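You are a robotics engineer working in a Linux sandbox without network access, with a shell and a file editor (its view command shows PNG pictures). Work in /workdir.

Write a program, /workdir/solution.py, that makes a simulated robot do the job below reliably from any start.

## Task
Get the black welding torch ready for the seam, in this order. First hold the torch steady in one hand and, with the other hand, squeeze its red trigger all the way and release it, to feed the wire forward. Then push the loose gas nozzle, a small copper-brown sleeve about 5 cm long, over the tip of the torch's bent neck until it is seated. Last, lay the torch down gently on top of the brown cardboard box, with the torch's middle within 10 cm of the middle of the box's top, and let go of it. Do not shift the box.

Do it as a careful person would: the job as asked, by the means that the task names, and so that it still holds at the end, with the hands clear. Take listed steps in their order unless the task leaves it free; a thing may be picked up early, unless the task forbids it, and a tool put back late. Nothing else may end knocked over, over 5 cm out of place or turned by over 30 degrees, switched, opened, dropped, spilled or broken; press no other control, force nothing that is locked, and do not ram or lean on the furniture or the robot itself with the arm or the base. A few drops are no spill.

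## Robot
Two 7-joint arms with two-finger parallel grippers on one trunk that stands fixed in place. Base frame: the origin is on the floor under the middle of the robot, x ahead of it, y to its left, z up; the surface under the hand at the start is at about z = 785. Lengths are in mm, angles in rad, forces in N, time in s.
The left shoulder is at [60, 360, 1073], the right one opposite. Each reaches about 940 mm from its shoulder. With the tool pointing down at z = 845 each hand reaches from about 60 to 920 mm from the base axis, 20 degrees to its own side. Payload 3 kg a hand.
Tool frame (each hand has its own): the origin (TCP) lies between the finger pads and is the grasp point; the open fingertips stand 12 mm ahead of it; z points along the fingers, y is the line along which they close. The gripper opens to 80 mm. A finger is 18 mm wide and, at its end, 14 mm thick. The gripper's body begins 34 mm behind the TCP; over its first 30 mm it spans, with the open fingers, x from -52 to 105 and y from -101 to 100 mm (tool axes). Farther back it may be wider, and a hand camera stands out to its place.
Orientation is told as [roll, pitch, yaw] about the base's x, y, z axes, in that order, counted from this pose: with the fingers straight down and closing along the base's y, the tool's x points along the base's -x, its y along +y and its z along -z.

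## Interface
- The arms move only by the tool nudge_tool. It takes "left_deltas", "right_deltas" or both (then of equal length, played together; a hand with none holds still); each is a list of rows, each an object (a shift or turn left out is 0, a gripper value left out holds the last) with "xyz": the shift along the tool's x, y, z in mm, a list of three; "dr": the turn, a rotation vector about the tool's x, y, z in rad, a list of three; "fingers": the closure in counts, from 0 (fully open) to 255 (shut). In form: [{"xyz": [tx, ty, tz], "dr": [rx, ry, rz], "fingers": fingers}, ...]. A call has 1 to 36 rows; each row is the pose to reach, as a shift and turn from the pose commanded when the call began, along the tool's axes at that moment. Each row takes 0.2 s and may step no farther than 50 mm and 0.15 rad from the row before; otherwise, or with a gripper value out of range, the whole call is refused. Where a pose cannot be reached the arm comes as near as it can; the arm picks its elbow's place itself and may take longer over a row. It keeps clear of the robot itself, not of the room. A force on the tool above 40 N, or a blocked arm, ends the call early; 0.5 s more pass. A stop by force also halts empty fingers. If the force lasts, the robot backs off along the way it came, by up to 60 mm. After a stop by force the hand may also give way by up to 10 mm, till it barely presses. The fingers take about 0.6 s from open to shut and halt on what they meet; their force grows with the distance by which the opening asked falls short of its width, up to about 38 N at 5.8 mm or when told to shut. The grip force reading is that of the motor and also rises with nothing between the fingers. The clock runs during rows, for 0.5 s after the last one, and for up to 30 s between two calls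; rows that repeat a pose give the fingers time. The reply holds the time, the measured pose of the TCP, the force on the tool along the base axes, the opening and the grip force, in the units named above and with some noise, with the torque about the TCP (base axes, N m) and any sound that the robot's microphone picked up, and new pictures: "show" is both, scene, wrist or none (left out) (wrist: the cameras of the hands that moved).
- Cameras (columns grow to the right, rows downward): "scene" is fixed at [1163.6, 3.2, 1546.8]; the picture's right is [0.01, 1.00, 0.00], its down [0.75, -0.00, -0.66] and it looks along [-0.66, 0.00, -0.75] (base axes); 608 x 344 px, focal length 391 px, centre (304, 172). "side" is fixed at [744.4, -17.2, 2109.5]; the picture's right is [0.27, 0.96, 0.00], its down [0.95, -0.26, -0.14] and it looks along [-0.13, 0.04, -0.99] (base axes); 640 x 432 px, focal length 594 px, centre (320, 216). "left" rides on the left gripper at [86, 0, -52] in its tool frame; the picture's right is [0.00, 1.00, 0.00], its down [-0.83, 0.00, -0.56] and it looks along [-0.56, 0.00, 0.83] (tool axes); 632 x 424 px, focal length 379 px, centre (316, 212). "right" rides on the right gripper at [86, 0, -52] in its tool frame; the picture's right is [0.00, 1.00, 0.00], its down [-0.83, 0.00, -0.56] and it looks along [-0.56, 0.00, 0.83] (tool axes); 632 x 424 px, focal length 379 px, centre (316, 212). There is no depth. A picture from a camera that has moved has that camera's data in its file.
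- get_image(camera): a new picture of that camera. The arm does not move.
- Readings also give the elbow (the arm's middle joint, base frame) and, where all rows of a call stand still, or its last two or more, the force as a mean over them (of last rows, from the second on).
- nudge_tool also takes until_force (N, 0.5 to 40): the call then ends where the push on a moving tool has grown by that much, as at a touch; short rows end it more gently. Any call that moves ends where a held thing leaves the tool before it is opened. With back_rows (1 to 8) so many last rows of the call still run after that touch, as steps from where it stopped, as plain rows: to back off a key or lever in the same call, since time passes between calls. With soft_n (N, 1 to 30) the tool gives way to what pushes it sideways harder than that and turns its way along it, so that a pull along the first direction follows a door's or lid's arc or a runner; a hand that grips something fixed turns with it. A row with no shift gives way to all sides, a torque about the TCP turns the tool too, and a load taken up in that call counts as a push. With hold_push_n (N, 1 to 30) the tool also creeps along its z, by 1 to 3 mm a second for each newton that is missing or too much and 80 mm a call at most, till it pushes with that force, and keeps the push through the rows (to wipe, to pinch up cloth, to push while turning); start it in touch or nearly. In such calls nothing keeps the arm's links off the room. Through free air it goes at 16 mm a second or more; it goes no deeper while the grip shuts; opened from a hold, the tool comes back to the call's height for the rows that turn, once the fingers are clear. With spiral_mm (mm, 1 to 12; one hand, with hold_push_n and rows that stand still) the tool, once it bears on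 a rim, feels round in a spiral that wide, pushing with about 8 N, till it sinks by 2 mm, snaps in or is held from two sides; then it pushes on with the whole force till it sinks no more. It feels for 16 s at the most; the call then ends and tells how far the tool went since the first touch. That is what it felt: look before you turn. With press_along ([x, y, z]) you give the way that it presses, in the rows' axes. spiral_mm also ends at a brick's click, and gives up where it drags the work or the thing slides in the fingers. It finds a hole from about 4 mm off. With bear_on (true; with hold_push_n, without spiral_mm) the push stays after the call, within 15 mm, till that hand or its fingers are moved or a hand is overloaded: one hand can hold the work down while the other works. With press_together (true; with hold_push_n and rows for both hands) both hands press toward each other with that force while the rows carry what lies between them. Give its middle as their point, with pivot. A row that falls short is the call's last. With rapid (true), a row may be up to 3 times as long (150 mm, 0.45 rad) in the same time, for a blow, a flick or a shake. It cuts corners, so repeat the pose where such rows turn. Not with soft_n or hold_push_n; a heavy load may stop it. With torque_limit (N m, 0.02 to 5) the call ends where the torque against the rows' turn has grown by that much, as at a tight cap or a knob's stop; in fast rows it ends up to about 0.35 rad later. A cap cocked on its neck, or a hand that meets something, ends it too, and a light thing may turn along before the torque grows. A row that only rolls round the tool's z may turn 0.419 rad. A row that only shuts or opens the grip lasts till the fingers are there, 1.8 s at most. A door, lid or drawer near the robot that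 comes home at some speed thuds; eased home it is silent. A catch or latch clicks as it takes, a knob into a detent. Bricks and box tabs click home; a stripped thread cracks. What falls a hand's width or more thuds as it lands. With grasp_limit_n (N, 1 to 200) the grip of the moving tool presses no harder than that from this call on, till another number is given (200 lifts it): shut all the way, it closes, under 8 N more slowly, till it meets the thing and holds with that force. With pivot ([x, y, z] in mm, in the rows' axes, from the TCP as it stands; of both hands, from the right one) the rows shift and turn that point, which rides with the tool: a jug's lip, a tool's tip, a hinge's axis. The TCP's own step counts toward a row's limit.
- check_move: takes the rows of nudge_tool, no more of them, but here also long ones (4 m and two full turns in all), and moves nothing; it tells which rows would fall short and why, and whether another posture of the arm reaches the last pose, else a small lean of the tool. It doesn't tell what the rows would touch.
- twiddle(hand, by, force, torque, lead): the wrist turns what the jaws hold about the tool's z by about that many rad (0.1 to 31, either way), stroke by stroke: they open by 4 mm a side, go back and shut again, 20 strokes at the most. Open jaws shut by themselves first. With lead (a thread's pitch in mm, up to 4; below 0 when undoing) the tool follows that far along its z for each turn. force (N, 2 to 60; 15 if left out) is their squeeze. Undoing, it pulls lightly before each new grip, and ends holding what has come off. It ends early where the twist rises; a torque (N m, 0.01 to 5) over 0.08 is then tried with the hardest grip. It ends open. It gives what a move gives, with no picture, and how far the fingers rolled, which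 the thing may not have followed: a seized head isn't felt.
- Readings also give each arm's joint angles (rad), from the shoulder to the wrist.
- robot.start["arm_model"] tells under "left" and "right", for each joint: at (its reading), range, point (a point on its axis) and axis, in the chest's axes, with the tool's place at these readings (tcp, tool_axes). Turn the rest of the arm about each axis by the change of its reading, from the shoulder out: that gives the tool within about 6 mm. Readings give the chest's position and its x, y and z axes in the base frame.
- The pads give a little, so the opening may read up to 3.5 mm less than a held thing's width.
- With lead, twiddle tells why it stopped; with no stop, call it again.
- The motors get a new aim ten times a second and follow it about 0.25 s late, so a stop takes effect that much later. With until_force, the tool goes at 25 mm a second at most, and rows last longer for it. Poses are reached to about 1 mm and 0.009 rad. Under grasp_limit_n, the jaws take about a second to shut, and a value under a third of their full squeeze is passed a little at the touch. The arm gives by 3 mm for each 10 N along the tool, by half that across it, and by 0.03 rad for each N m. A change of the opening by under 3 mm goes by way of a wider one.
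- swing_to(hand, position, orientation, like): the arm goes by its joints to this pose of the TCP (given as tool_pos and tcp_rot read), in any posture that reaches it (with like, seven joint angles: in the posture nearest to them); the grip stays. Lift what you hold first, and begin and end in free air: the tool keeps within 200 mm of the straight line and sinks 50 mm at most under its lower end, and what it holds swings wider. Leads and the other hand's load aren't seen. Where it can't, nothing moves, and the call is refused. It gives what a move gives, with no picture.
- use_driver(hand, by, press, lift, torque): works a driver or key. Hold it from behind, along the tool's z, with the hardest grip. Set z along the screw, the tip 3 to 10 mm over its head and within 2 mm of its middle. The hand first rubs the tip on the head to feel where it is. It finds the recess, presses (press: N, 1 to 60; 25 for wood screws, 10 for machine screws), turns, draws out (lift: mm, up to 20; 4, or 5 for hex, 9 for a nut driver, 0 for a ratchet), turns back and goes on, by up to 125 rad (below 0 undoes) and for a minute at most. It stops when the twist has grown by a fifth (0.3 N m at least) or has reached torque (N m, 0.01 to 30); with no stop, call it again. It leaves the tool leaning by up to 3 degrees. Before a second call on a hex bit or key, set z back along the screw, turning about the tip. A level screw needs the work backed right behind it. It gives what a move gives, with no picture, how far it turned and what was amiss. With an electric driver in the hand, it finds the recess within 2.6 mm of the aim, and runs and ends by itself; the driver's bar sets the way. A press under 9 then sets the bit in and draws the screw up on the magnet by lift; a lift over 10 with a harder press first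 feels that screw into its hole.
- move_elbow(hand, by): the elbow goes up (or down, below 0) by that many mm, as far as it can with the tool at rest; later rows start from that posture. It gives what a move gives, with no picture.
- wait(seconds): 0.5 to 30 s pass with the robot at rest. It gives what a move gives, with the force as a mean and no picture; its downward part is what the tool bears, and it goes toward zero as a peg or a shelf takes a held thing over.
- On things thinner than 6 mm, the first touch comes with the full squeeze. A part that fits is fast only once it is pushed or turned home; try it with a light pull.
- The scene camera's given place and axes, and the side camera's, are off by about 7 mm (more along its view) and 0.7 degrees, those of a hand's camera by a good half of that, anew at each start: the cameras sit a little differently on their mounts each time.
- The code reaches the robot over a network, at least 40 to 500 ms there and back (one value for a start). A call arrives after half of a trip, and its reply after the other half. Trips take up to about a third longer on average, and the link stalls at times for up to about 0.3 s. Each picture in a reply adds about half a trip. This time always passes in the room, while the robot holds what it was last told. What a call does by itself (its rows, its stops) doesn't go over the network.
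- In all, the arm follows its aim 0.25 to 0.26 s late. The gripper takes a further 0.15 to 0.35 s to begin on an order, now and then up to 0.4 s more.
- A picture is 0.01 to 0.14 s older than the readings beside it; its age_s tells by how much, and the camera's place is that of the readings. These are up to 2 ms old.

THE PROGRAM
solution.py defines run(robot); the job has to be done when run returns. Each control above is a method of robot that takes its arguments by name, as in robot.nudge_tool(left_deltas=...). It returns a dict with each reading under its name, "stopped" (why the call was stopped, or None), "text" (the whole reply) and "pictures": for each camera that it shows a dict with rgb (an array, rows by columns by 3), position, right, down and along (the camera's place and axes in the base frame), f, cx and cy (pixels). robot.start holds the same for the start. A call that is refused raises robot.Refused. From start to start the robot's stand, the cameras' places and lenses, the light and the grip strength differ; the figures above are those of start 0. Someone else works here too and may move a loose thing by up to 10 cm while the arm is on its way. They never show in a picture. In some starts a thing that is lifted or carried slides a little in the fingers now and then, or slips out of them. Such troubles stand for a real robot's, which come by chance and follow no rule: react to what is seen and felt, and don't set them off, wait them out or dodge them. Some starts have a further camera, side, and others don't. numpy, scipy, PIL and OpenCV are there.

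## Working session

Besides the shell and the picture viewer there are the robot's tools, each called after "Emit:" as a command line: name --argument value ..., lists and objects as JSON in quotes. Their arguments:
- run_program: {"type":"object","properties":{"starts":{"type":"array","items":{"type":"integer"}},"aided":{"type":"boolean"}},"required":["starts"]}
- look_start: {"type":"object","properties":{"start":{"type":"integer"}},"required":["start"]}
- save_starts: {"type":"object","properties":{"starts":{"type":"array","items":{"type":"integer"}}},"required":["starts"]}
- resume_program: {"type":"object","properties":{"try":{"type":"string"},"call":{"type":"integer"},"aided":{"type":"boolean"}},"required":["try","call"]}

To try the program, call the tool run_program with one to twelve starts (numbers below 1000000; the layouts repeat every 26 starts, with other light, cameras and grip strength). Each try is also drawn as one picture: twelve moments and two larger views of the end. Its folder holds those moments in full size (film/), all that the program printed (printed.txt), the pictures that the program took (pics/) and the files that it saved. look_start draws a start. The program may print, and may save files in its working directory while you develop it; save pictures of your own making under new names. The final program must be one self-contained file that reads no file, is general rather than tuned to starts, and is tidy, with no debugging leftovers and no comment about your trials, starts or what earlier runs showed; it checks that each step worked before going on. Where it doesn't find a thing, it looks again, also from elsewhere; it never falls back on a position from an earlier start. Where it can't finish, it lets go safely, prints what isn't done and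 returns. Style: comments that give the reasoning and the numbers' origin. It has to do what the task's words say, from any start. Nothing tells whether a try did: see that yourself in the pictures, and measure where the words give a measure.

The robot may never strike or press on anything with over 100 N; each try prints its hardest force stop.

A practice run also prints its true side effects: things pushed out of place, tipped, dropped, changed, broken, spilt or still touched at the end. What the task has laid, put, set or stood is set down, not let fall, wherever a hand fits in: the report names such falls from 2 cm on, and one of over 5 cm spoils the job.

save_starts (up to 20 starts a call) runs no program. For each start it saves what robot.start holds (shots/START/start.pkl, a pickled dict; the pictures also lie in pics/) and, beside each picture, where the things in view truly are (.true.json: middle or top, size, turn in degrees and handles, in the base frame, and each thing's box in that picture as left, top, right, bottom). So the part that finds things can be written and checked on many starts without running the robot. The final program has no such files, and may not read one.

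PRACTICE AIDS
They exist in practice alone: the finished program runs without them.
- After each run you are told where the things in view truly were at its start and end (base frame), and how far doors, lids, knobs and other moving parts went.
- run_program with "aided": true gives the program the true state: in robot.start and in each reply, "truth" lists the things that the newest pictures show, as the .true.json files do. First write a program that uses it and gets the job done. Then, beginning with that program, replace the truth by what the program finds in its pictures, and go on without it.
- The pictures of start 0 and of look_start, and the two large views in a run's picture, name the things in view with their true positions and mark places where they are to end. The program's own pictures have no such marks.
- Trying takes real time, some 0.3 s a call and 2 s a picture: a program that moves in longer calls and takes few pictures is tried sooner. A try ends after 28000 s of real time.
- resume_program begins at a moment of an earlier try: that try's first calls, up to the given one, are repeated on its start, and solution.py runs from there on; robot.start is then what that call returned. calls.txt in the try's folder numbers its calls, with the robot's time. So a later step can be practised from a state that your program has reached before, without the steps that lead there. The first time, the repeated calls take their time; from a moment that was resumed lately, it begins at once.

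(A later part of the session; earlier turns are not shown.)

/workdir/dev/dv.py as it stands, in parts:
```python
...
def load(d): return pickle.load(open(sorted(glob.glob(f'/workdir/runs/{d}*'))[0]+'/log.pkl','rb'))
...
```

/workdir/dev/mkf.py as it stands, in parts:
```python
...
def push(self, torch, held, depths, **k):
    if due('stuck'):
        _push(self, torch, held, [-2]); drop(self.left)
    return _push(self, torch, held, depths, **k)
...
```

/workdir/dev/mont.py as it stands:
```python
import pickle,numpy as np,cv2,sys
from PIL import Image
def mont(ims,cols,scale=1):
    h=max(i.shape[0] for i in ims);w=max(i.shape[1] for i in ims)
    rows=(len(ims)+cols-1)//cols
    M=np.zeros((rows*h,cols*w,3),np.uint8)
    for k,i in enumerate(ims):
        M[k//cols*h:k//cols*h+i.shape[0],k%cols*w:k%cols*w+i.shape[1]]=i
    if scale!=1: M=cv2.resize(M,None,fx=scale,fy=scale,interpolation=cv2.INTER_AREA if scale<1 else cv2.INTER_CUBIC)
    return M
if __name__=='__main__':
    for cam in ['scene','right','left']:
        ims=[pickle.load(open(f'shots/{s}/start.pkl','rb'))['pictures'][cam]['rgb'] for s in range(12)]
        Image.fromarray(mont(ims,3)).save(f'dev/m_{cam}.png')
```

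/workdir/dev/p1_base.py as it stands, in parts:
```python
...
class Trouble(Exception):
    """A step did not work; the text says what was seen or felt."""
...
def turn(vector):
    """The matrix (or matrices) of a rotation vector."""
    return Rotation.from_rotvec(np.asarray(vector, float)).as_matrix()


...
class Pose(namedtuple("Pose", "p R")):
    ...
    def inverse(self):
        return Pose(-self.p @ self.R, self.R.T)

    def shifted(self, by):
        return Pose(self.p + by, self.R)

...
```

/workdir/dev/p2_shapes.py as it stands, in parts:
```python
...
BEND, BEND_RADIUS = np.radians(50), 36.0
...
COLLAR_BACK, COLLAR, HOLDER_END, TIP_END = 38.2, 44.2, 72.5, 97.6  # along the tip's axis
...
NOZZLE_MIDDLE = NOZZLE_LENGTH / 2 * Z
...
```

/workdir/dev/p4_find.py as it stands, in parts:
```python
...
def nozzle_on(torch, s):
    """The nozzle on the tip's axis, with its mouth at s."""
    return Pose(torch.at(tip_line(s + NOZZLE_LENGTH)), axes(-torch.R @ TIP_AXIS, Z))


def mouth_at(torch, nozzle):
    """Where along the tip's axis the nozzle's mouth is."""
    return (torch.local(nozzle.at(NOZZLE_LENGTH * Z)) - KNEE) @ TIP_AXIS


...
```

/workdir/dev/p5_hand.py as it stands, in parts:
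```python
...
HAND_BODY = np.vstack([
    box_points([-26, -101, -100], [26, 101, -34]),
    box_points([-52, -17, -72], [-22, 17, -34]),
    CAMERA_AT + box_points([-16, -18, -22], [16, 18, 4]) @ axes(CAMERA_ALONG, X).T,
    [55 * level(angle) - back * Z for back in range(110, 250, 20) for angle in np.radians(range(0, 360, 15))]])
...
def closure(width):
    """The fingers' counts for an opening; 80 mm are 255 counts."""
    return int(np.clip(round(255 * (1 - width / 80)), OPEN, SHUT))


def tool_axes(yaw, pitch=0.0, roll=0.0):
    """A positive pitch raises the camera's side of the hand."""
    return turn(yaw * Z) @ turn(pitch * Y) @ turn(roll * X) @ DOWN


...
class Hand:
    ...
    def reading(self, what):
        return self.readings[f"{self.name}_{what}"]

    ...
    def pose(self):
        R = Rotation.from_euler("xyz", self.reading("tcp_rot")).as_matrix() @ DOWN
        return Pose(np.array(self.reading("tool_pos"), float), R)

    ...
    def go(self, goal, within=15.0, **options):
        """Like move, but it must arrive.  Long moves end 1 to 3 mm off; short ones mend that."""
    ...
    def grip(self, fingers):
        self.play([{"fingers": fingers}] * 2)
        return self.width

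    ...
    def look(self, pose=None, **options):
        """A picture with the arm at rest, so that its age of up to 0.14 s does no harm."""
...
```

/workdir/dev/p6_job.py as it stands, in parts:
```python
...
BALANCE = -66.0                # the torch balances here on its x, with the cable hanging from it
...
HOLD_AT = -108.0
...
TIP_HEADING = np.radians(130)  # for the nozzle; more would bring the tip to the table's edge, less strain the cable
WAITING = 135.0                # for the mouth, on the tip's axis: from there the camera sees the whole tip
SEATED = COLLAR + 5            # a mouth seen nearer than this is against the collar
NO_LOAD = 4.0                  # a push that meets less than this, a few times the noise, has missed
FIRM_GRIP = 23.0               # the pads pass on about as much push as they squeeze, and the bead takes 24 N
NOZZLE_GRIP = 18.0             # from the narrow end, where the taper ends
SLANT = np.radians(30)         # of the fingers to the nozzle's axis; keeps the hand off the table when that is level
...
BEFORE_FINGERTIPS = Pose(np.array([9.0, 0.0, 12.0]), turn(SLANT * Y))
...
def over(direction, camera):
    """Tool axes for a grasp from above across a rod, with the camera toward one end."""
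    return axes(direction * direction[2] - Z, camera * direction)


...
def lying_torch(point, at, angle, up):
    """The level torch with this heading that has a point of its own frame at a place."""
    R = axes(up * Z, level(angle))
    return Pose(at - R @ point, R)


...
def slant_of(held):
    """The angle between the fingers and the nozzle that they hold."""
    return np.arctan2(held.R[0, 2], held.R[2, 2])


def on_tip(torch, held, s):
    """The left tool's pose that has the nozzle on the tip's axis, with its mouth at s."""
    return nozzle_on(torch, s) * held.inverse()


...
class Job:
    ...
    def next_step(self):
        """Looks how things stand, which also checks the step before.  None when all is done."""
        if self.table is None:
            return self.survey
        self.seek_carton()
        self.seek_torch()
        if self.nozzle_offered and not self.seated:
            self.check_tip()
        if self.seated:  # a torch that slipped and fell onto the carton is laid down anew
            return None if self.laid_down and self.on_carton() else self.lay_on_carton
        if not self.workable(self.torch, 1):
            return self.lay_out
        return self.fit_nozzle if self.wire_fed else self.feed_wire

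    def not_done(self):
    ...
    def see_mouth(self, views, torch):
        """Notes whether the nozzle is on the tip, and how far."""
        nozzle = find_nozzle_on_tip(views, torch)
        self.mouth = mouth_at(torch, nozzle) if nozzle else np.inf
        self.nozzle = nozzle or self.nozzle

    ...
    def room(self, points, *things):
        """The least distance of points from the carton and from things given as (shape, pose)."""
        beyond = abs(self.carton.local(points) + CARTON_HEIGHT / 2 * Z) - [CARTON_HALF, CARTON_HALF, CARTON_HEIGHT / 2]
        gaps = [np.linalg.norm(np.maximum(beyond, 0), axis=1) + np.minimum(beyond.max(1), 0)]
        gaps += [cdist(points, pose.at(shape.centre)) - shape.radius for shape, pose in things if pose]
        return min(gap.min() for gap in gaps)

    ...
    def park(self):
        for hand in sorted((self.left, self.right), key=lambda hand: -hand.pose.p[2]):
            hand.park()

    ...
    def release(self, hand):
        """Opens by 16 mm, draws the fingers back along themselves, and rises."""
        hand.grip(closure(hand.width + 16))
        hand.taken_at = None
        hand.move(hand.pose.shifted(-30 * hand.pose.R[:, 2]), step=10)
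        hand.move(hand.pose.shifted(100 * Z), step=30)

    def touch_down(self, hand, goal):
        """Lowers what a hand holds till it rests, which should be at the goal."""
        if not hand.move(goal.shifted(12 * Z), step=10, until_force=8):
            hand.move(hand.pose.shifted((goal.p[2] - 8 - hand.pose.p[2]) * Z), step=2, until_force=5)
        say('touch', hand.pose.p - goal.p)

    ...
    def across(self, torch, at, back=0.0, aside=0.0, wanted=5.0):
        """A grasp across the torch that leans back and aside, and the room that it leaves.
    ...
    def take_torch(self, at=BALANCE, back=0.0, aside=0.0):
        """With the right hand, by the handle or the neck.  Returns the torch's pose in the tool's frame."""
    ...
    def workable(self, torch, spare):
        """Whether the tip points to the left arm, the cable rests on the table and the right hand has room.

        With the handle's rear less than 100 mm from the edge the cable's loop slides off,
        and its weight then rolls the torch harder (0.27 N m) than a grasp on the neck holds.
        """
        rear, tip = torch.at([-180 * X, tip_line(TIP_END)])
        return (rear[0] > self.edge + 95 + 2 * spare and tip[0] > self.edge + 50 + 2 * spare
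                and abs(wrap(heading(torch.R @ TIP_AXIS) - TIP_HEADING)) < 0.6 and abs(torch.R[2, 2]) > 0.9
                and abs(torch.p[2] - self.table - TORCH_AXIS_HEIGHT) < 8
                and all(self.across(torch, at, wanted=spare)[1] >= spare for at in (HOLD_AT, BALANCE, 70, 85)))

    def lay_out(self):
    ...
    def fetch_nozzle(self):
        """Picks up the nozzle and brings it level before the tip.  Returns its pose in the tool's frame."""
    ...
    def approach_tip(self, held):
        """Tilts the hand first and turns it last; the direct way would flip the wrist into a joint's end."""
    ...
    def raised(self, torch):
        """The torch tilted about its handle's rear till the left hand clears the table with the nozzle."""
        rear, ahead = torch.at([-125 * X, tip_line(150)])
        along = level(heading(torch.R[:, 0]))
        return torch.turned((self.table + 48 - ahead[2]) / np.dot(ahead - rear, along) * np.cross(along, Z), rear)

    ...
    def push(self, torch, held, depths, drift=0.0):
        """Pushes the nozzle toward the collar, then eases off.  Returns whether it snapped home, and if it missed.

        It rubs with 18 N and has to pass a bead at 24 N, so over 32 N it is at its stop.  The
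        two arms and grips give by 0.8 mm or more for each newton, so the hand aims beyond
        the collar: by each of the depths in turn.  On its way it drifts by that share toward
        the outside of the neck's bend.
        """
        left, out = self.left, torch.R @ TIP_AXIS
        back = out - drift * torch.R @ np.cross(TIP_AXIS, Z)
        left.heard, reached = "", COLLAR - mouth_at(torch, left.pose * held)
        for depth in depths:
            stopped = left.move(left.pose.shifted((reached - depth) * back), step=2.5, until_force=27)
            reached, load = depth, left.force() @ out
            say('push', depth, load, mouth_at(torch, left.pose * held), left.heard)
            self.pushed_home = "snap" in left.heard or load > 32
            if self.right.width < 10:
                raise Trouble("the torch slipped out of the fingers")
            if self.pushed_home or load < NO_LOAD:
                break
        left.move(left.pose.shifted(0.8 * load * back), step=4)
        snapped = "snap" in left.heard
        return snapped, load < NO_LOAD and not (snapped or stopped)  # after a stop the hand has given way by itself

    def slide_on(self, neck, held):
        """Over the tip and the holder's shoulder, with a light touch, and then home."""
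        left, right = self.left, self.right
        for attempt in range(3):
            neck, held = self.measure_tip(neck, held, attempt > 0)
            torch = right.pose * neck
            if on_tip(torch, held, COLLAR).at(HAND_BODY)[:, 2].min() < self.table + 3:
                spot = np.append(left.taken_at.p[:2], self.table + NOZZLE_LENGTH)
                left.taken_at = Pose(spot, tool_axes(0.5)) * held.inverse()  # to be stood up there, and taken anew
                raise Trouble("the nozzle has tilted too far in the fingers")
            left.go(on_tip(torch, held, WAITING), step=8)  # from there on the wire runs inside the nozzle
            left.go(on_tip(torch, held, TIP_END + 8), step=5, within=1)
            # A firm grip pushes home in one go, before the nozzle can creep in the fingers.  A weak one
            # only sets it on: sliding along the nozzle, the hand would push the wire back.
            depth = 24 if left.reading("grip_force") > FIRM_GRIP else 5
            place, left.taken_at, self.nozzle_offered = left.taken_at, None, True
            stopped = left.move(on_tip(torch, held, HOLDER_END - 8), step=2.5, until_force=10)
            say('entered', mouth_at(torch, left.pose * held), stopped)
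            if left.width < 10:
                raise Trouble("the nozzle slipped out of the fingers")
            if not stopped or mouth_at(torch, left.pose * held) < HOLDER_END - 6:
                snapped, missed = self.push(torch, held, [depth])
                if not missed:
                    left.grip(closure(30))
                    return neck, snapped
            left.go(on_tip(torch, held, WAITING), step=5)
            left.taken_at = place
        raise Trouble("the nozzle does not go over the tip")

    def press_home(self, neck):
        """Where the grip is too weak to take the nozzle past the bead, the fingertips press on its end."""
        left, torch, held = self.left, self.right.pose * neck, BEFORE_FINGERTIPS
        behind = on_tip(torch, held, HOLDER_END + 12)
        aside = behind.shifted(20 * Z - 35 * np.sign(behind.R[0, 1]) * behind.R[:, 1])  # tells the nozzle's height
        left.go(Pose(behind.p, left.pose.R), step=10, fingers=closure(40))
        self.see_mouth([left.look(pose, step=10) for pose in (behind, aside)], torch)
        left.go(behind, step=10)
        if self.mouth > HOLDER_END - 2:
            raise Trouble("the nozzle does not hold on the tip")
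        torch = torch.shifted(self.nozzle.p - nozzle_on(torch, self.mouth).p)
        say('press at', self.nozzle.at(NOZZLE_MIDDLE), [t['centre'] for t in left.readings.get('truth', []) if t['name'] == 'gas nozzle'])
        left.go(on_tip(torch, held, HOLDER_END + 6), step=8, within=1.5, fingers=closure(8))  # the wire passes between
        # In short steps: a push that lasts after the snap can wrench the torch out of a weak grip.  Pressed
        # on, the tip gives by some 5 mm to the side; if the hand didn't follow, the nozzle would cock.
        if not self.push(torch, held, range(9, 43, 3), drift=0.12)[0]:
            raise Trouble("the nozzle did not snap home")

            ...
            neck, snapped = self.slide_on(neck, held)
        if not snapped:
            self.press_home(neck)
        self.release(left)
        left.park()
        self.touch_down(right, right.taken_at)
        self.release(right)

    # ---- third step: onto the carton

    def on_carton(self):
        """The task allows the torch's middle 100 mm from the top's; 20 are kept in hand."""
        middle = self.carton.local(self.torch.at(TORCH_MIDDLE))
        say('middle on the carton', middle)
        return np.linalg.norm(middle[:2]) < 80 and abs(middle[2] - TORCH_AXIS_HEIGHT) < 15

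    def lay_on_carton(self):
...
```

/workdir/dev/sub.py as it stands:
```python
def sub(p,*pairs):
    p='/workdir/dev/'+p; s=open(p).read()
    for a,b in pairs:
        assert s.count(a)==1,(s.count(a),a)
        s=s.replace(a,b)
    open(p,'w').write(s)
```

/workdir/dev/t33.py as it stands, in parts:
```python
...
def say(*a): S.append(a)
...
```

View /workdir/dev/v.png

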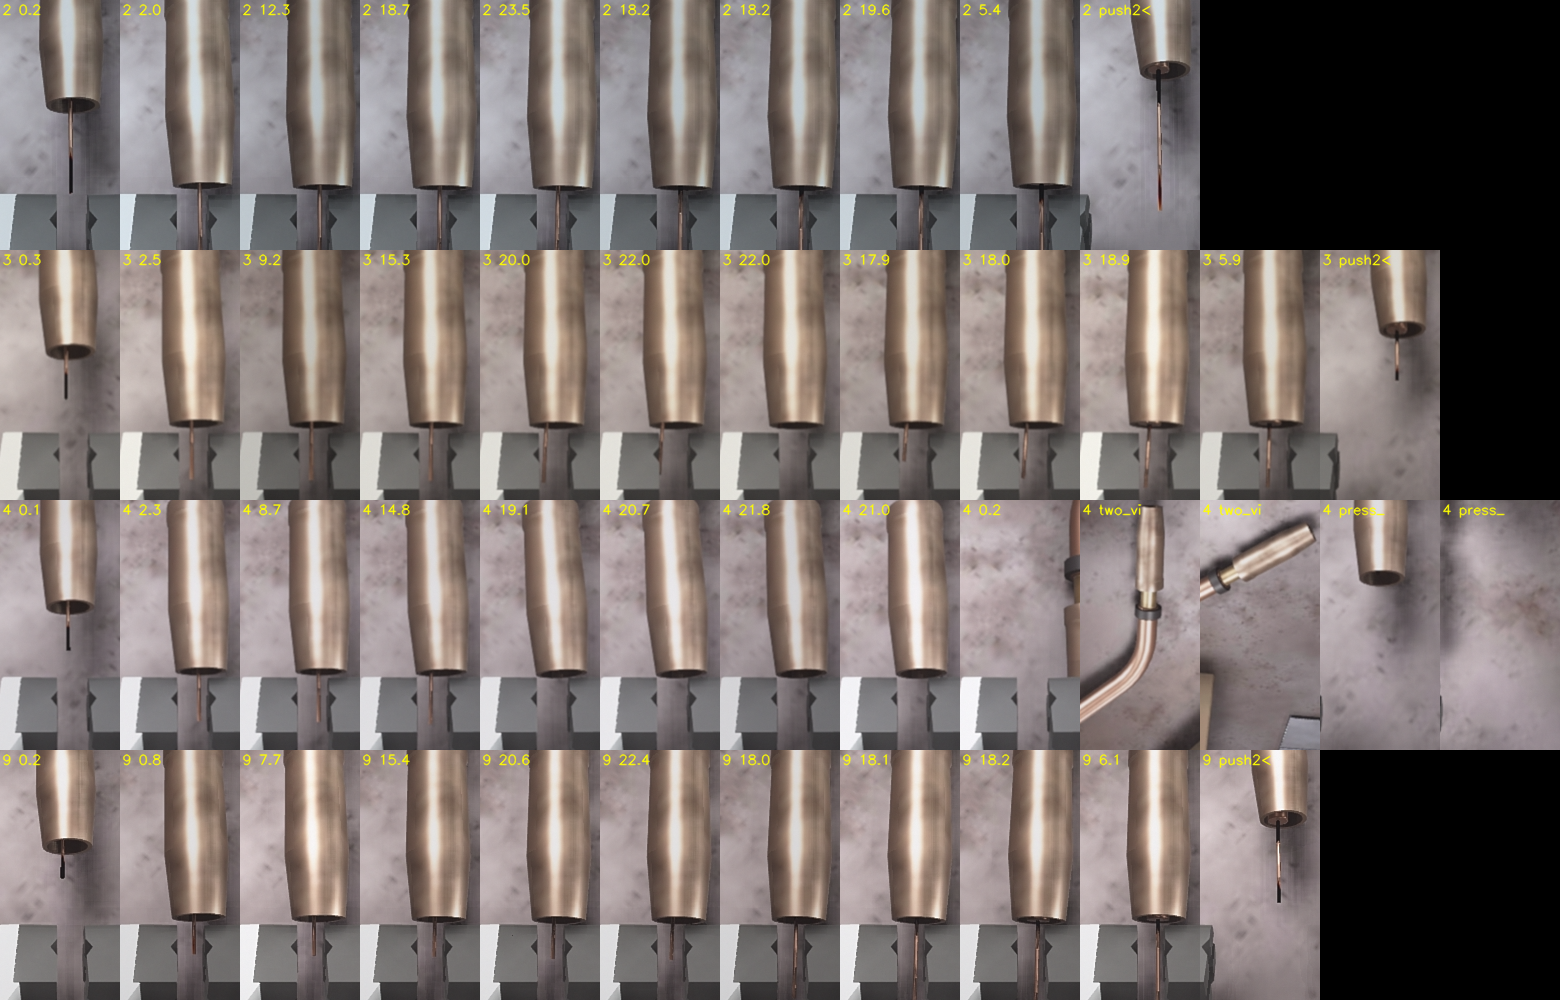

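```bash
cd /workdir && grep -n "KNEE\b.*=\|^BEND\|TIP_END.*=\|COLLAR.*=\|HOLDER_END.*=" dev/p[1-5]_*.py | head; cat dev/faults.py | head -60; for s in 3 4 9 12 1 10; do echo == $s; grep -a "# " runs/045_start$s/trace.txt | grep -a "check\|held nozzle\|tip \|TROUBLE\|press at\|entered" | cut -c1-200 | tail -9; done
```

```text
dev/p2_shapes.py:70:BEND, BEND_RADIUS = np.radians(50), 36.0
dev/p2_shapes.py:71:KNEE = np.array([125.4, 0.0, 0.0])  # where the handle's axis and the tip's axis meet
dev/p2_shapes.py:74:COLLAR_BACK, COLLAR, HOLDER_END, TIP_END = 38.2, 44.2, 72.5, 97.6  # along the tip's axis
dev/p2_shapes.py:97:BEND_PARTS = [
dev/p2_shapes.py:101:BEND_RIMS = [(tip_line(COLLAR_BACK), TIP_AXIS, 8.8, 0), (tip_line(COLLAR), TIP_AXIS, 8.8, 0)]


# ==== development only: induced faults
FAULTS = {'9:carry1': [510.5, 127.6, 1029.2, 589.7, -245.0, 1106.6], '12:carry1': [571.1, 319.4, 1054.8, 557.5, -213.1, 1023.0], '17:none': [500.2, 212.6, 1037.9, 577.2, -269.0, 1106.0], '3:carry3,grip21': [575.3, 232.5, 1025.6, 593.3, -332.5, 1015.6], '10:grip16': [573.4, 123.7, 1037.3, 561.2, -314.6, 1014.5], '2:none': [617.4, 214.6, 1064.6, 422.9, -307.1, 1023.9], '1:grip18': [600.8, 159.1, 1122.1, 615.5, -306.3, 1060.3], '4:carry1,grip18': [570.5, 316.2, 1018.0, 590.4, -301.4, 1060.8]}

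FAULT = []
def due(name):
    if name in FAULT:
        FAULT.remove(name); say('FAULT', name); return True
def drop(hand):
    hand.play([{'fingers': closure(hand.width + 25)}] * 2); hand.play([{}] * 5); 
    if hand.pose.p[2] > TABLE + 55: hand.play([{'fingers': SHUT}])
    raise Trouble('induced slip')
_init, _carry, _push, _ctorch, _mtip, _take = Job.__init__, Job.carry, Job.push, Job.carry_torch, Job.measure_tip, Job.take_nozzle
def init(self, robot):
    _init(self, robot)
    here = np.r_[robot.start['left_tool_pos'], robot.start['right_tool_pos']]
    key = min(FAULTS, key=lambda k: np.linalg.norm(FAULTS[k] - here))
    if np.linalg.norm(FAULTS[key] - here) < 5: FAULT.extend(key.split(':')[1].split(','))
    say('faults', FAULT)
    for f in list(FAULT):
        if f.startswith('grip'):
            for h in (self.left, self.right): h.play([{}], grasp_limit_n=float(f[4:]))
N = [0]
def carry(self, goal):
    _carry(self, goal)
    if self.left.taken_at:
        N[0] += 1
        if due('carry%d' % N[0]): drop(self.left)
        if N[0] == 2 and due('bycarton'):
            _carry(self, Pose(self.carton.p + [-128, 60, 0], tool_axes(np.radians(100), 0.7))); self.left.move(self.left.pose.shifted((self.table + 42 - self.left.pose.p[2]) * Z), until_force=5); drop(self.left)
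def mtip(self, neck, held, missed):
    neck, held = _mtip(self, neck, held, missed)
    if due("wait"): drop(self.left)
    if due('miss'):
        return neck, held.shifted(self.left.pose.R.T @ (-15 * Z))
    if due('poke'):
        torch = self.right.pose * neck
        self.left.go(beside_tip(torch, held, 100), step=10); self.left.go(on_tip(torch, held, 104), step=5)
        self.left.go(on_tip(torch, held, WAITING), step=5)
        neck, held = _mtip(self, neck, held, missed)
    if due('hang'):
        torch = self.right.pose * neck
        self.left.go(on_tip(torch, held, TIP_END + 8), step=5, within=1)
        self.left.taken_at, self.nozzle_offered = None, True
        self.left.move(on_tip(torch, held, 73.5), step=2.5, until_force=10); drop(self.left)
    if due('neck'): drop(self.right)
    return neck, held
def push(self, torch, held, depths, **k):
    if due('stuck'):
        _push(self, torch, held, [-2]); drop(self.left)
    return _push(self, torch, held, depths, **k)
def take(self, grasp, opening, widths):
    for f, by in (('tiltlow', 0.55), ('tilthigh', -0.4), ('tiltsome', 0.2)):
        if due(f):
            _take(self, Pose(grasp.p, grasp.R @ turn(by * Y)), opening, widths)
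            self.nozzle = self.left.pose * (grasp.inverse() * self.nozzle); self.left.taken_at = grasp
            return
    _take(self, grasp, opening, widths)
Job.take_nozzle = take
== 3
  # nozzle check [-0.07 -0.47  0.02] 0.71 [0.735, 0.209, -0.339, 2.496, 1.897, 0.291, 0.922]
  # check [ 0.11 -0.15 -0.07] [-0.1  0.5 -0.2] 0.66 room 7.15 [0.421, 0.384, 0.183, 2.063, -0.461, 0.583, -0.497]
  # held nozzle [0.12 0.56 0.42] [-0.5  0.  -0. ] 17.7
  # tip [ 4.38  1.56 -5.95] [-4.8  0.4 -0.7] 0.76 [514.3  138.09 821.53]
  # held nozzle [ 0.2   0.06 -0.03] [-0.   0.1 -0. ] 17.7
  # tip [-0.02  0.76  1.08] [ 2.3  0.3 -0.5] 0.91 [513.61 139.02 834.89]
  # entered 66.48 None
  # on tip 56.98 57.13 score 5.45 0.84
  # press at [558.66  90.3  832.43] [[557.0, 93.0, 832.0]]
== 4
  # tip [-0.47  0.29  2.85] [ 4.   0.1 -0.1] 0.88 [517.68 187.58 839.96]
  # entered 65.95 None
  # on tip 57.73 57.35 score 5.5 0.8
  # press at [562.13 138.28 835.65] [[560.0, 140.0, 835.0]]
  # TROUBLE the torch slipped out of the fingers
  # on tip 56.94 57.4 score 6.45 0.82
  # check [-1.14 -0.7  -0.07] [ 0.   0.3 -0.2] 0.55 room 8.22 [0.572, 0.442, 0.094, 1.958, -0.41, 0.644, -0.419]
  # on tip 55.15 56.4 score 5.53 0.9
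  # press at [554.36 117.99 825.66] [[554.0, 118.0, 825.0]]
== 9
  # nozzle check [ 0.14 -0.07  0.01] 0.98 [0.805, 0.428, -0.548, 2.327, -0.649, -0.072, 1.009]
  # TROUBLE induced slip
  # nozzle check [-0.15 -0.12  0.04] 1.0 [0.281, 1.138, -0.08, 0.798, 0.194, 1.773, 0.197]
  # check [ 0.42 -0.4   0.14] [-0.1  0.3 -0. ] 0.67 room 6.52 [0.398, 0.49, 0.169, 1.862, -0.3, 0.73, -0.668]
  # held nozzle [0.4  0.15 0.48] [-0.1  0.2 -0. ] 17.6
  # tip [ 2.45  3.16 -4.09] [-3.6  0.3 -0.7] 0.96 [546.89 136.39 823.33]
  # entered 66.48 None
  # on tip 56.87 58.86 score 6.0 0.92
  # press at [590.7   87.98 823.64] [[591.0, 88.0, 823.0]]
== 12
  # nozzle check [ 0.51 -0.02  0.  ] 0.97 [0.452, 0.26, -0.162, 2.365, -1.154, 0.367, 1.895]
  # TROUBLE induced slip
  # nozzle check [ 0.15  0.5  -0.  ] 0.96 [0.321, 0.744, -0.29, 1.557, 0.504, 1.408, 0.361]
  # check [ 0.16 -0.31  0.07] [-0.1  0.6 -0.2] 0.66 room 5.68 [0.703, 0.464, -0.038, 1.916, -0.307, 0.644, -0.515]
  # held nozzle [ 0.28  0.   -0.04] [-0.   0.1 -0. ] 17.6
  # tip [ 1.98  3.15 -4.27] [-2.8  0.6 -0.8] 0.86 [521.25 191.02 823.63]
  # entered 65.78 None
  # on tip 55.06 55.07 score 5.34 0.8
  # press at [566.66 139.63 815.68] [[565.0, 141.0, 815.0]]
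== 1
  # check [-1.98 -0.44 -0.41] [0.  0.2 0.4] 0.54 room 6.83 [0.698, 0.365, -0.386, 2.131, 0.419, 0.511, -2.271]
  # check [1.04 0.14 0.4 ] [-0.2  1.  -0.2] 0.73 room 49.11 [0.852, 0.335, -0.654, 2.187, 0.656, 0.707, -1.698]
  # nozzle check [-0.36  0.09  0.01] 0.98 [0.529, 0.396, -0.312, 2.25, -1.096, 0.017, 1.361]
  # check [ 0.72  0.15 -0.08] [-0.   0.4 -0. ] 0.57 room 7.9 [0.286, 0.506, 0.323, 1.874, -0.503, 0.702, -0.508]
  # held nozzle [-0.07  0.57 -0.28] [-0.5 -0.   0. ] 17.9
  # tip [ 2.13  2.79 -3.36] [-3.4  0.2 -1. ] 0.83 [546.1  138.11 823.79]
  # entered 66.03 None
  # on tip 58.82 58.72 score 6.13 1.0
  # press at [589.68  90.24 821.29] [[590.0, 91.0, 822.0]]
== 10
  # check [-0.13 -0.39 -0.12] [0.1 0.1 0.3] 0.55 room 6.35 [0.937, 0.248, -0.66, 2.346, 0.546, 0.463, -2.438]
  # check [ 0.65 -0.07  0.43] [-0.2  1.3 -0.4] 0.71 room 47.24 [2.187, -0.274, -2.087, 2.416, -0.026, 0.539, -1.325]
  # nozzle check [-0.48  0.03  0.02] 0.98 [0.846, 0.356, -0.508, 2.328, -1.168, 0.028, 1.573]
  # check [ 0.2  -0.42 -0.05] [-0.1  0.5 -0.2] 0.65 room 6.2 [0.316, 0.333, 0.23, 2.136, -0.384, 0.592, -0.613]
  # held nozzle [-0.18 -0.51 -1.14] [ 0.4 -0.1 -0. ] 17.8
  # tip [ 2.04  3.86 -5.47] [-3.1  0.8 -1.1] 0.86 [492.68  88.85 823.18]
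  # entered 66.26 None
  # on tip 58.94 60.49 score 5.6 0.93
  # press at [535.29  42.21 820.88] [[535.0, 42.0, 821.0]]
```

```bash
cd /workdir && cat dev/p5_*.py
```

```text
# ----------------------------------------------------------------------------- the hands

CAMERA_AT = np.array([86.4, 0.0, -51.8])      # a hand's camera, in its tool frame
CAMERA_ALONG = np.array([-0.563, 0.0, 0.827])
OPEN, SHUT = 0, 255


def box_points(low, high):
    lines = [np.linspace(a, b, 2 + int((b - a) / 12)) for a, b in zip(low, high)]
    return np.stack(np.meshgrid(*lines), -1).reshape(-1, 3)


# The hand without its fingers, in the tool frame: the gripper's body, the lug opposite
# the camera, the camera and the wrist.  The task gives the extents, pictures the rest.
HAND_BODY = np.vstack([
    box_points([-26, -101, -100], [26, 101, -34]),
    box_points([-52, -17, -72], [-22, 17, -34]),
    CAMERA_AT + box_points([-16, -18, -22], [16, 18, 4]) @ axes(CAMERA_ALONG, X).T,
    [55 * level(angle) - back * Z for back in range(110, 250, 20) for angle in np.radians(range(0, 360, 15))]])


def finger_corners(width):
    """The corners of the two fingers, which thicken toward the body, with 2 mm to spare."""
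    return np.array([[[x, side * (width / 2 + y), z] for x in (-11, 11)
                      for y, z in ((-2, 14), (16, 14), (-2, -34), (32, -34))] for side in (1, -1)])


def finger_points(width):
    one = box_points([-9, width / 2, -34], [9, width / 2 + 14, 12])
    return np.vstack([one, one * [1, -1, 1]])


def closure(width):
    """The fingers' counts for an opening; 80 mm are 255 counts."""
    return int(np.clip(round(255 * (1 - width / 80)), OPEN, SHUT))


def tool_axes(yaw, pitch=0.0, roll=0.0):
    """A positive pitch raises the camera's side of the hand."""
    return turn(yaw * Z) @ turn(pitch * Y) @ turn(roll * X) @ DOWN


def yaw_and_lean(R):
    """Splits tool axes into a turn about the vertical and a lean in the turned frame."""
    _, _, z, w = Rotation.from_matrix(R @ DOWN).as_quat()
    yaw = 2 * np.arctan2(z, w)
    return yaw, turn_of(turn(-yaw * Z) @ R @ DOWN)


def aim_camera(target, distance, R):
    """The tool's pose that has the target in the middle of the hand camera's picture."""
    return Pose(np.asarray(target, float) - R @ (CAMERA_AT + distance * CAMERA_ALONG), R)


class Hand:
    """One arm with its gripper and camera.  Both hands share the dict of latest readings."""

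    def __init__(self, robot, readings, name, side, least_yaw):
        self.robot, self.readings, self.name, self.side = robot, readings, name, side
        self.shoulder = np.array([60.0, 360.0 * side, 1073.0])
        self.least_yaw = least_yaw  # the wrist's range: from here on for one full turn
        self.yaw = wrap(yaw_and_lean(self.pose.R)[0])
        self.posture = list(self.reading("joint angles"))
        self.mount = np.zeros(6)
        self.taken_at = None  # the tool's pose where it took what it holds
        self.heard = ""       # the sounds during this hand's calls

    def reading(self, what):
        return self.readings[f"{self.name}_{what}"]

    @property
    def pose(self):
        R = Rotation.from_euler("xyz", self.reading("tcp_rot")).as_matrix() @ DOWN
        return Pose(np.array(self.reading("tool_pos"), float), R)

    @property
    def width(self):
        return self.reading("gripper_width")

    def play(self, rows, **options):
        """One call of nudge_tool.  Returns why it stopped early, or None."""
        reply = self.robot.nudge_tool(**{f"{self.name}_deltas": rows}, **options)
        self.readings.update(reply)
        self.heard += reply["text"].partition("heard:")[2].partition("\n")[0]
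        self.yaw += wrap(yaw_and_lean(self.pose.R)[0] - self.yaw)
        return reply["stopped"]

    def way(self, goal):
        """The pose at each share of the way to a goal, and the angle turned on it.

        Yaw and lean change evenly, each by itself, so that a level gripper stays level,
        and a large yaw goes the way round that the wrist allows.
        """
        start = self.pose
        (_, lean), (goal_yaw, goal_lean) = yaw_and_lean(start.R), yaw_and_lean(goal.R)
        yaw, by = self.yaw, wrap(goal_yaw - self.yaw)
        if abs(by) > 0.6:
            by = self.least_yaw + (goal_yaw - self.least_yaw) % (2 * np.pi) - yaw

        def pose_at(share):
            R = turn((yaw + share * by) * Z) @ turn(lean + share * (goal_lean - lean)) @ DOWN
            return Pose(start.p + share * (goal.p - start.p), R)

        turns = [turn_of(pose_at(share).R.T @ pose_at(share + 0.1).R) for share in (0, 0.45, 0.9)]
        return pose_at, 10 * np.linalg.norm(turns, axis=1).max()

    def move(self, goal, step=40, swing=0.12, fingers=None, **options):
        """Goes straight to a pose, step mm and swing rad a row.  Returns why it stopped, or None."""
        pose_at, angle = self.way(goal)
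        length = max(np.linalg.norm(goal.p - self.pose.p) / step, angle / swing, 0.1)
        legs = int(np.ceil(length / 24))  # no call then turns by as much as half a turn
        count = int(np.ceil(length / legs)) + (length > 1)
        strides = np.minimum(np.minimum(np.arange(count) + 1, count - np.arange(count)), 2)  # soft at both ends
        shares = np.append(np.cumsum(strides) / strides.sum(), 1)
        for leg in range(legs):
            ways = [pose_at(leg / legs).inverse() * pose_at((leg + share) / legs) for share in shares]
            rows = [{"xyz": way.p.tolist(), "dr": turn_of(way.R).tolist()} for way in ways]
            if fingers is not None:
                rows = [dict(row, fingers=fingers) for row in rows]
            stopped = self.play(rows, **options)
            if stopped or self.gap(pose_at((leg + 1) / legs)) > 25:
                return stopped
        return None

    def gap(self, goal):
        """How far the tool is from a pose; a turn counts by its way at 100 mm."""
        way = self.pose.inverse() * goal
        return np.linalg.norm(way.p) + 100 * np.linalg.norm(turn_of(way.R))

    def go(self, goal, within=15.0, **options):
        """Like move, but it must arrive.  Long moves end 1 to 3 mm off; short ones mend that."""
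        for _ in range(3):
            stopped = self.move(goal, **options)
            if stopped:
                raise Trouble(stopped)
            if self.gap(goal) < within:
                return
        if self.gap(goal) > max(within, 5):
            raise Trouble(f"the {self.name} hand does not reach {goal.p.round()}")

    def park(self):
        """Goes aside, high over the table, and takes up the first posture again.

        On long ways the arm lets its elbow drift down and outward, till a joint is at its end.
        """
        place = np.array([540.0, 400.0 * self.side, 1050.0])
        if self.pose.R[2, 2] > -0.9:  # a leaning hand that turned at once would flip its wrist
            self.move(Pose(place, tool_axes(self.yaw)), fingers=OPEN)
        if self.gap(Pose(place, DOWN)) > 15 or self.width < 70:
            self.move(Pose(place, DOWN), fingers=OPEN)
        if self.pose.p[2] < place[2] - 100:  # a swing may sink by 50 mm, and the carton is 70 high
            raise Trouble(f"the {self.name} hand does not get clear of the table")
        drift = np.abs(np.subtract(self.reading("joint angles"), self.posture)).max()
        if drift > 0.6 or self.gap(Pose(place, DOWN)) > 15:
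            self.swing(place)

    def swing(self, place):
        """By the joints, into the first posture.  The search for a way can fail once and succeed next time."""
        for _ in range(3):
            with suppress(self.robot.Refused):
                self.readings.update(self.robot.swing_to(hand=self.name, position=place.tolist(),
                                                         orientation=[0, 0, 0], like=self.posture))
                self.yaw = wrap(yaw_and_lean(self.pose.R)[0])
                return
        if self.gap(Pose(place, DOWN)) > 15:
            raise Trouble(f"the {self.name} hand finds no way aside")
            say('swung', self.name, self.reading('joint angles'), self.pose.p)

    def grip(self, fingers):
        self.play([{"fingers": fingers}] * 2)
        return self.width

    def force(self):
        """The force on the tool at rest, as a mean."""
        self.play([{}] * 4)
        return np.array(self.reading("mean force"), float)

    def look(self, pose=None, **options):
        """A picture with the arm at rest, so that its age of up to 0.14 s does no harm."""
        if pose is not None:
            self.go(pose, **options)
        self.play([{}] * 2, show="wrist")
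        return View(self.readings["pictures"][self.name], self.mount, self.pose.at(finger_corners(self.width)))
```

```bash
cd /workdir && cat dev/dv.py | head -20; cat > dev/t35.py <<'E'
exec(open('/workdir/dev/dv.py').read())
import os
for n in sorted(d for d in os.listdir('/workdir/runs') if d.startswith(sys.argv[1])):
    L=pickle.load(open(f'/workdir/runs/{n}/log.pkl','rb'))
    P=[l for l in L if 'pressing' in l['tag']]
    print(n, [(round(l['last']['right_grip_force'],0), l['last']['right_gripper_width']) for l in P[::2]])
E
python3 dev/t35.py 045
cat > dev/t36.py <<'E'
exec(open('/workdir/dev/dv.py').read())
torch=lying_torch(BALANCE*X,np.array([560,0,785+17.]),TIP_HEADING-BEND,1)
for at in (70,85,90,95,100):
  for back in (0,.15,.26):
    g=Pose(torch.at(at*X), over(torch.R[:,0],-1)@turn(-back*Y))
    out=[]
    for held,s in ((BEFORE_FINGERTIPS,COLLAR),(Pose(-NOZZLE_GRIP*turn(SLANT*Y)@Z,turn(SLANT*Y)),COLLAR),(Pose(-NOZZLE_GRIP*turn(1.0*Y)@Z,turn(1.0*Y)),COLLAR),(Pose(-NOZZLE_GRIP*turn(1.0*Y)@Z,turn(1.0*Y)),57)):
        l=on_tip(torch,held,s)
        out.append(cdist(l.at(HAND_BODY),g.at(HAND_BODY)).min())
    print(at,back,np.round(out))
E
python3 dev/t36.py
```

```text
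import sys,pickle,glob,time
sys.path.insert(0,'/workdir/dev')
from mont import mont
from PIL import Image
for f in sorted(glob.glob('/workdir/dev/p[0-9]_*.py')): exec(compile(open(f).read(),f,'exec'))
np.set_printoptions(precision=3,suppress=True,linewidth=170)
def rpy2R(r): return Rotation.from_euler('xyz',r).as_matrix()@DOWN
def toolpose(l,h): return Pose(np.array(l['last'][h+'_tool_pos']),rpy2R(l['last'][h+'_tcp_rot']))
def fingers_(pose,w):
    out=[]
    for s in (1,-1):
        out.append(pose.at([[x,s*y,z] for x in(-14,14) for y in (w/2-4,w/2+19) for z in (17,-14)]+[[x,s*y,-34] for x in (-15,15) for y in (w/2,w/2+32)]))
    return out
def mkview(l,mount=np.zeros(6)):
    h=l['cam']
    return View(l['pic'],mount,fingers_(toolpose(l,h),l['last'][h+'_gripper_width']) if h in('left','right') else ())
def overlay(view,items,scale=1,crop=None):
    im=view.picture['rgb'].copy(); im[view.clear==0]//=2
    im=cv2.resize(im,None,fx=scale,fy=scale,interpolation=cv2.INTER_CUBIC); allp=[]
    for shape,pose in items:
045_start1 [(18.0, 13.7), (19.0, 13.7), (18.0, 13.7), (20.0, 14.1), (20.0, 13.7), (19.0, 13.6)]
045_start10 [(16.0, 13.3), (16.0, 13.3), (16.0, 13.3), (18.0, 14.1), (18.0, 14.1), (17.0, 14.1)]
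045_start12 [(21.0, 13.3), (21.0, 13.3), (21.0, 13.3), (21.0, 13.3), (21.0, 13.5), (21.0, 13.5), (21.0, 13.5)]
045_start17 [(22.0, 13.3), (22.0, 13.3), (22.0, 13.3), (22.0, 13.3), (22.0, 13.3), (22.0, 13.3)]
045_start2 [(21.0, 13.4), (21.0, 13.4), (21.0, 13.4), (21.0, 13.4), (21.0, 13.5)]
045_start3 [(21.0, 13.4), (22.0, 13.4), (22.0, 13.4), (23.0, 14.1), (21.0, 14.3), (22.0, 14.3)]
045_start4 [(16.0, 13.2), (16.0, 13.2), (17.0, 13.2), (17.0, 13.7), (19.0, 14.2), (16.0, 13.4), (16.0, 13.4), (16.0, 13.5), (16.0, 13.5), (16.0, 13.5)]
045_start9 [(22.0, 13.6), (22.0, 13.4), (22.0, 13.4), (22.0, 13.5), (21.0, 13.3), (22.0, 13.2)]
70 0 [70. 38.  6. 16.]
70 0.15 [74. 41. 17. 29.]
70 0.26 [76. 44. 24. 35.]
85 0 [61. 28.  2.  6.]
85 0.15 [64. 31.  9. 18.]
85 0.26 [67. 34. 12. 24.]
90 0 [58. 25.  2.  3.]
90 0.15 [61. 28.  5. 14.]
90 0.26 [63. 31.  9. 21.]
95 0 [53. 22.  3.  5.]
95 0.15 [58. 25.  5. 10.]
95 0.26 [60. 27.  6. 18.]
100 0 [48. 19.  3.  4.]
100 0.15 [54. 22.  5.  9.]
100 0.26 [57. 25.  4. 15.]
```

```bash
cd /workdir && cp -r dev dev_v4a_backup 2>/dev/null; rm -f dev_v4a_backup/*.png dev_v4a_backup/*.pkl; python3 - <<'E'
import sys; sys.path.insert(0,'dev')
from sub import sub
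import glob
f=glob.glob('dev/p6_*.py')[0]
s=open(f).read()
a=s.index('    def press_home(self, neck):'); b=s.index('    # ---- third step')
new='''    def put_neck_down(self):
        self.release(self.left)
        self.left.park()
        self.touch_down(self.right, self.right.taken_at)
        self.release(self.right)

    def fit_nozzle(self):
        self.right.park()
        held = self.fetch_nozzle()
        self.slide_on(self.take_torch(NECK_AT["steep" if slant_of(held) > 0.8 else "flat"]), held)
        self.put_neck_down()

    def press_home(self):
        """Where the nozzle holds on the tip but is not past the bead, the fingertips press on its end."""
        left, right, held = self.left, self.right, BEFORE_FINGERTIPS
        right.park()
        left.go(Pose(left.pose.p, tool_axes(TIP_HEADING - 1.05, 1.0)))
        self.approach_tip(held)
        neck = self.take_torch(NECK_AT["fingertips"])
        right.go(self.raised(right.pose * neck) * neck.inverse(), step=6, swing=0.04, within=3)
        torch = right.pose * neck
        behind = on_tip(torch, held, HOLDER_END + 12)
        aside = behind.shifted(20 * Z - 35 * np.sign(behind.R[0, 1]) * behind.R[:, 1])  # tells the nozzle's height
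        left.go(on_tip(torch, held, WAITING), step=10, fingers=closure(40))
        self.see_mouth([left.look(pose, step=10) for pose in (behind, aside)], torch)
        left.go(behind, step=10)
        if self.mouth > STUCK:
            raise Trouble("the nozzle does not hold on the tip")
        torch = torch.shifted(self.nozzle.p - nozzle_on(torch, self.mouth).p)
        say('press at', self.nozzle.at(NOZZLE_MIDDLE), [t['centre'] for t in left.readings.get('truth', []) if t['name'] == 'gas nozzle'])
        left.go(on_tip(torch, held, HOLDER_END + 6), step=8, within=1.5, fingers=closure(8))  # the wire passes between
        # In short steps: a push that lasts after the snap can wrench the torch out of a weak grip.  Pressed
        # on, the tip gives by some 3 mm to the side; if the hand didn't follow, the nozzle would cock.
        self.push(torch, held, range(9, 43, 3), drift=0.1)
        if not self.pushed_home:
            raise Trouble("the nozzle did not snap home")
        self.put_neck_down()

'''
open(f,'w').write(s[:a]+new+s[b:])
sub(f,
('''        return self.fit_nozzle if self.wire_fed else self.feed_wire
''','''        if not self.wire_fed:
            return self.feed_wire
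        return self.press_home if self.mouth < STUCK else self.fit_nozzle
'''),
('''SEATED = COLLAR + 5 ''','''STUCK = HOLDER_END - 2         # with its mouth nearer than this, the nozzle holds on the tip by itself
SEATED = COLLAR + 5 '''),
('''NOZZLE_GRIP = 18.0  ''','''# Where the right hand takes the neck, by how the left one pushes.  The nearer to the bend, the
# less the push twists the torch in the fingers; a steep left hand needs the most room.
NECK_AT = {"steep": 70.0, "flat": 85.0, "fingertips": 98.0}
NOZZLE_GRIP = 18.0  '''),
('''for at in (HOLD_AT, BALANCE, 70, 85)))''','''for at in (HOLD_AT, BALANCE, *NECK_AT.values())))'''),
('''                and all(self.across(torch, at, wanted=spare)[1] >= spare for at in (HOLD_AT, BALANCE, *NECK_AT.values())))''',
'''                and all(self.across(torch, at, wanted=spare)[1] >= spare
                        for at in (HOLD_AT, BALANCE, *NECK_AT.values())))'''),
('''then eases off.  Returns whether it snapped home, and if it missed.''','''then eases off.  Returns False if it has missed the tip.'''),
('''        snapped = "snap" in left.heard
        return snapped, load < NO_LOAD and not (snapped or stopped)  # after a stop the hand has given way by itself
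''','''        self.pushed_home |= "snap" in left.heard
        return self.pushed_home or load >= NO_LOAD or bool(stopped)  # after a stop the hand has given way by itself
'''),
('''            if not stopped or mouth_at(torch, left.pose * held) < HOLDER_END - 6:
                snapped, missed = self.push(torch, held, [depth])
                if not missed:
                    left.grip(closure(30))
                    return neck, snapped
''','''            entered = not stopped or mouth_at(torch, left.pose * held) < HOLDER_END - 6
            if entered and self.push(torch, held, [depth]):
                left.grip(closure(30))
                return
'''),
)
f5=glob.glob('dev/p5_*.py')[0]
sub(f5,("            say('swung', self.name, self.reading('joint angles'), self.pose.p)\n",""))
E
cat dev/sub.py; sed -n 60,100p dev/faults.py; cat dev/mkf.py; cat dev/mk.sh
```

```text
def sub(p,*pairs):
    p='/workdir/dev/'+p; s=open(p).read()
    for a,b in pairs:
        assert s.count(a)==1,(s.count(a),a)
        s=s.replace(a,b)
    open(p,'w').write(s)
Job.take_nozzle = take
M = [0]
def ctorch(self, held, goal):
    out = _ctorch(self, held, goal); M[0] += 1
    if due('torch%d' % M[0]) or goal.p[2] > self.table + 60 and due('overbox'): drop(self.right)
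    if goal.p[2] > self.table + 60 and due('beforebox'):
        self.right.go(self.right.pose.shifted(-170 * X)); drop(self.right)
    return out
Job.__init__, Job.carry, Job.push, Job.carry_torch, Job.measure_tip = init, carry, push, ctorch, mtip
# mkf.py start:fault ... -> dev/faults.py (development only)
import sys,pickle
table={}
for a in sys.argv[1:]:
    s,f=a.split(':'); S=pickle.load(open(f'/workdir/shots/{s}/start.pkl','rb'))
    table[f'{s}:{f}']=[*map(float,S['left_tool_pos']),*map(float,S['right_tool_pos'])]
open('/workdir/dev/faults.py','w').write('\n\n# ==== development only: induced faults\nFAULTS = %r\n'%table+'''
FAULT = []
def due(name):
    if name in FAULT:
        FAULT.remove(name); say('FAULT', name); return True
def drop(hand):
    hand.play([{'fingers': closure(hand.width + 25)}] * 2); hand.play([{}] * 5); 
    if hand.pose.p[2] > TABLE + 55: hand.play([{'fingers': SHUT}])
    raise Trouble('induced slip')
_init, _carry, _push, _ctorch, _mtip, _take = Job.__init__, Job.carry, Job.push, Job.carry_torch, Job.measure_tip, Job.take_nozzle
def init(self, robot):
    _init(self, robot)
    here = np.r_[robot.start['left_tool_pos'], robot.start['right_tool_pos']]
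    key = min(FAULTS, key=lambda k: np.linalg.norm(FAULTS[k] - here))
    if np.linalg.norm(FAULTS[key] - here) < 5: FAULT.extend(key.split(':')[1].split(','))
    say('faults', FAULT)
    for f in list(FAULT):
        if f.startswith('grip'):
            for h in (self.left, self.right): h.play([{}], grasp_limit_n=float(f[4:]))
N = [0]
def carry(self, goal):
    _carry(self, goal)
    if self.left.taken_at:
        N[0] += 1
        if due('carry%d' % N[0]): drop(self.left)
        if N[0] == 2 and due('bycarton'):
            _carry(self, Pose(self.carton.p + [-128, 60, 0], tool_axes(np.radians(100), 0.7))); self.left.move(self.left.pose.shifted((self.table + 42 - self.left.pose.p[2]) * Z), until_force=5); drop(self.left)
def mtip(self, neck, held, missed):
    neck, held = _mtip(self, neck, held, missed)
    if due("wait"): drop(self.left)
    if due('miss'):
        return neck, held.shifted(self.left.pose.R.T @ (-15 * Z))
    if due('poke'):
        torch = self.right.pose * neck
        self.left.go(beside_tip(torch, held, 100), step=10); self.left.go(on_tip(torch, held, 104), step=5)
        self.left.go(on_tip(torch, held, WAITING), step=5)
        neck, held = _mtip(self, neck, held, missed)
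    if due('hang'):
        torch = self.right.pose * neck
        self.left.go(on_tip(torch, held, TIP_END + 8), step=5, within=1)
        self.left.taken_at, self.nozzle_offered = None, True
        self.left.move(on_tip(torch, held, 73.5), step=2.5, until_force=10); drop(self.left)
    if due('neck'): drop(self.right)
    return neck, held
def push(self, torch, held, depths, **k):
    if due('stuck'):
        _push(self, torch, held, [-2]); drop(self.left)
    return _push(self, torch, held, depths, **k)
def take(self, grasp, opening, widths):
    for f, by in (('tiltlow', 0.55), ('tilthigh', -0.4), ('tiltsome', 0.2)):
        if due(f):
            _take(self, Pose(grasp.p, grasp.R @ turn(by * Y)), opening, widths)
            self.nozzle = self.left.pose * (grasp.inverse() * self.nozzle); self.left.taken_at = grasp
            return
    _take(self, grasp, opening, widths)
Job.take_nozzle = take
M = [0]
def ctorch(self, held, goal):
    out = _ctorch(self, held, goal); M[0] += 1
    if due('torch%d' % M[0]) or goal.p[2] > self.table + 60 and due('overbox'): drop(self.right)
    if goal.p[2] > self.table + 60 and due('beforebox'):
        self.right.go(self.right.pose.shifted(-170 * X)); drop(self.right)
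    return out
Job.__init__, Job.carry, Job.push, Job.carry_torch, Job.measure_tip = init, carry, push, ctorch, mtip
''')
#!/bin/bash
# usage: mk.sh [experiment file]; builds solution.py with the development hook
cd /workdir; cat dev/p[0-9]_*.py $1 dev/hook.py > solution.py; python3 -c "import ast;ast.parse(open('solution.py').read())"Traceback (most recent call last):
  File "<stdin>", line 47, in <module>
  File "/workdir/dev/sub.py", line 2, in sub
    p='/workdir/dev/'+p; s=open(p).read()
                           ~~~~^^^
FileNotFoundError: [Errno 2] No such file or directory: '/workdir/dev/dev/p6_job.py'
```

```bash
cd /workdir && ls dev/p[0-9]_*.py && python3 - <<'E'
import sys; sys.path.insert(0,'dev')
from sub import sub
import glob, os
f='p6_job.py'
sub(f,
('''        return self.fit_nozzle if self.wire_fed else self.feed_wire
''','''        if not self.wire_fed:
            return self.feed_wire
        return self.press_home if self.mouth < STUCK else self.fit_nozzle
'''),
('''SEATED = COLLAR + 5 ''','''STUCK = HOLDER_END - 2         # with its mouth nearer than this, the nozzle holds on the tip by itself
SEATED = COLLAR + 5 '''),
('''NOZZLE_GRIP = 18.0  ''','''# Where the right hand takes the neck, by how the left one pushes.  The nearer to the bend, the
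# less the push twists the torch in the fingers; a steep left hand needs the most room.
NECK_AT = {"steep": 70.0, "flat": 85.0, "fingertips": 98.0}
NOZZLE_GRIP = 18.0  '''),
('''                and all(self.across(torch, at, wanted=spare)[1] >= spare for at in (HOLD_AT, BALANCE, 70, 85)))''',
'''                and all(self.across(torch, at, wanted=spare)[1] >= spare
                        for at in (HOLD_AT, BALANCE, *NECK_AT.values())))'''),
('''then eases off.  Returns whether it snapped home, and if it missed.''','''then eases off.  Returns False if it has missed the tip.'''),
('''        snapped = "snap" in left.heard
        return snapped, load < NO_LOAD and not (snapped or stopped)  # after a stop the hand has given way by itself
''','''        self.pushed_home |= "snap" in left.heard
        return self.pushed_home or load >= NO_LOAD or bool(stopped)  # after a stop the hand has given way by itself
'''),
('''            if not stopped or mouth_at(torch, left.pose * held) < HOLDER_END - 6:
                snapped, missed = self.push(torch, held, [depth])
                if not missed:
                    left.grip(closure(30))
                    return neck, snapped
''','''            entered = not stopped or mouth_at(torch, left.pose * held) < HOLDER_END - 6
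            if entered and self.push(torch, held, [depth]):
                left.grip(closure(30))
                return
'''),
)
f5=os.path.basename(glob.glob('dev/p5_*.py')[0])
sub(f5,("            say('swung', self.name, self.reading('joint angles'), self.pose.p)\n",""))
E
python3 dev/final.py && python3 dev/mkf.py 9:carry1 12:carry1 17:none 3:carry3,grip21 10:grip16 2:none 1:grip18 4:carry1,grip18 20:carry1 22:none && cat dev/faults.py dev/e15_tail.txt > dev/e15.py && dev/mk.sh dev/e15.py
```

```text
dev/p1_base.py
dev/p2_shapes.py
dev/p3_vision.py
dev/p4_find.py
dev/p5_hand.py
dev/p6_job.py
unused: ['__mul__']
1629 lines; longest 120 0
```

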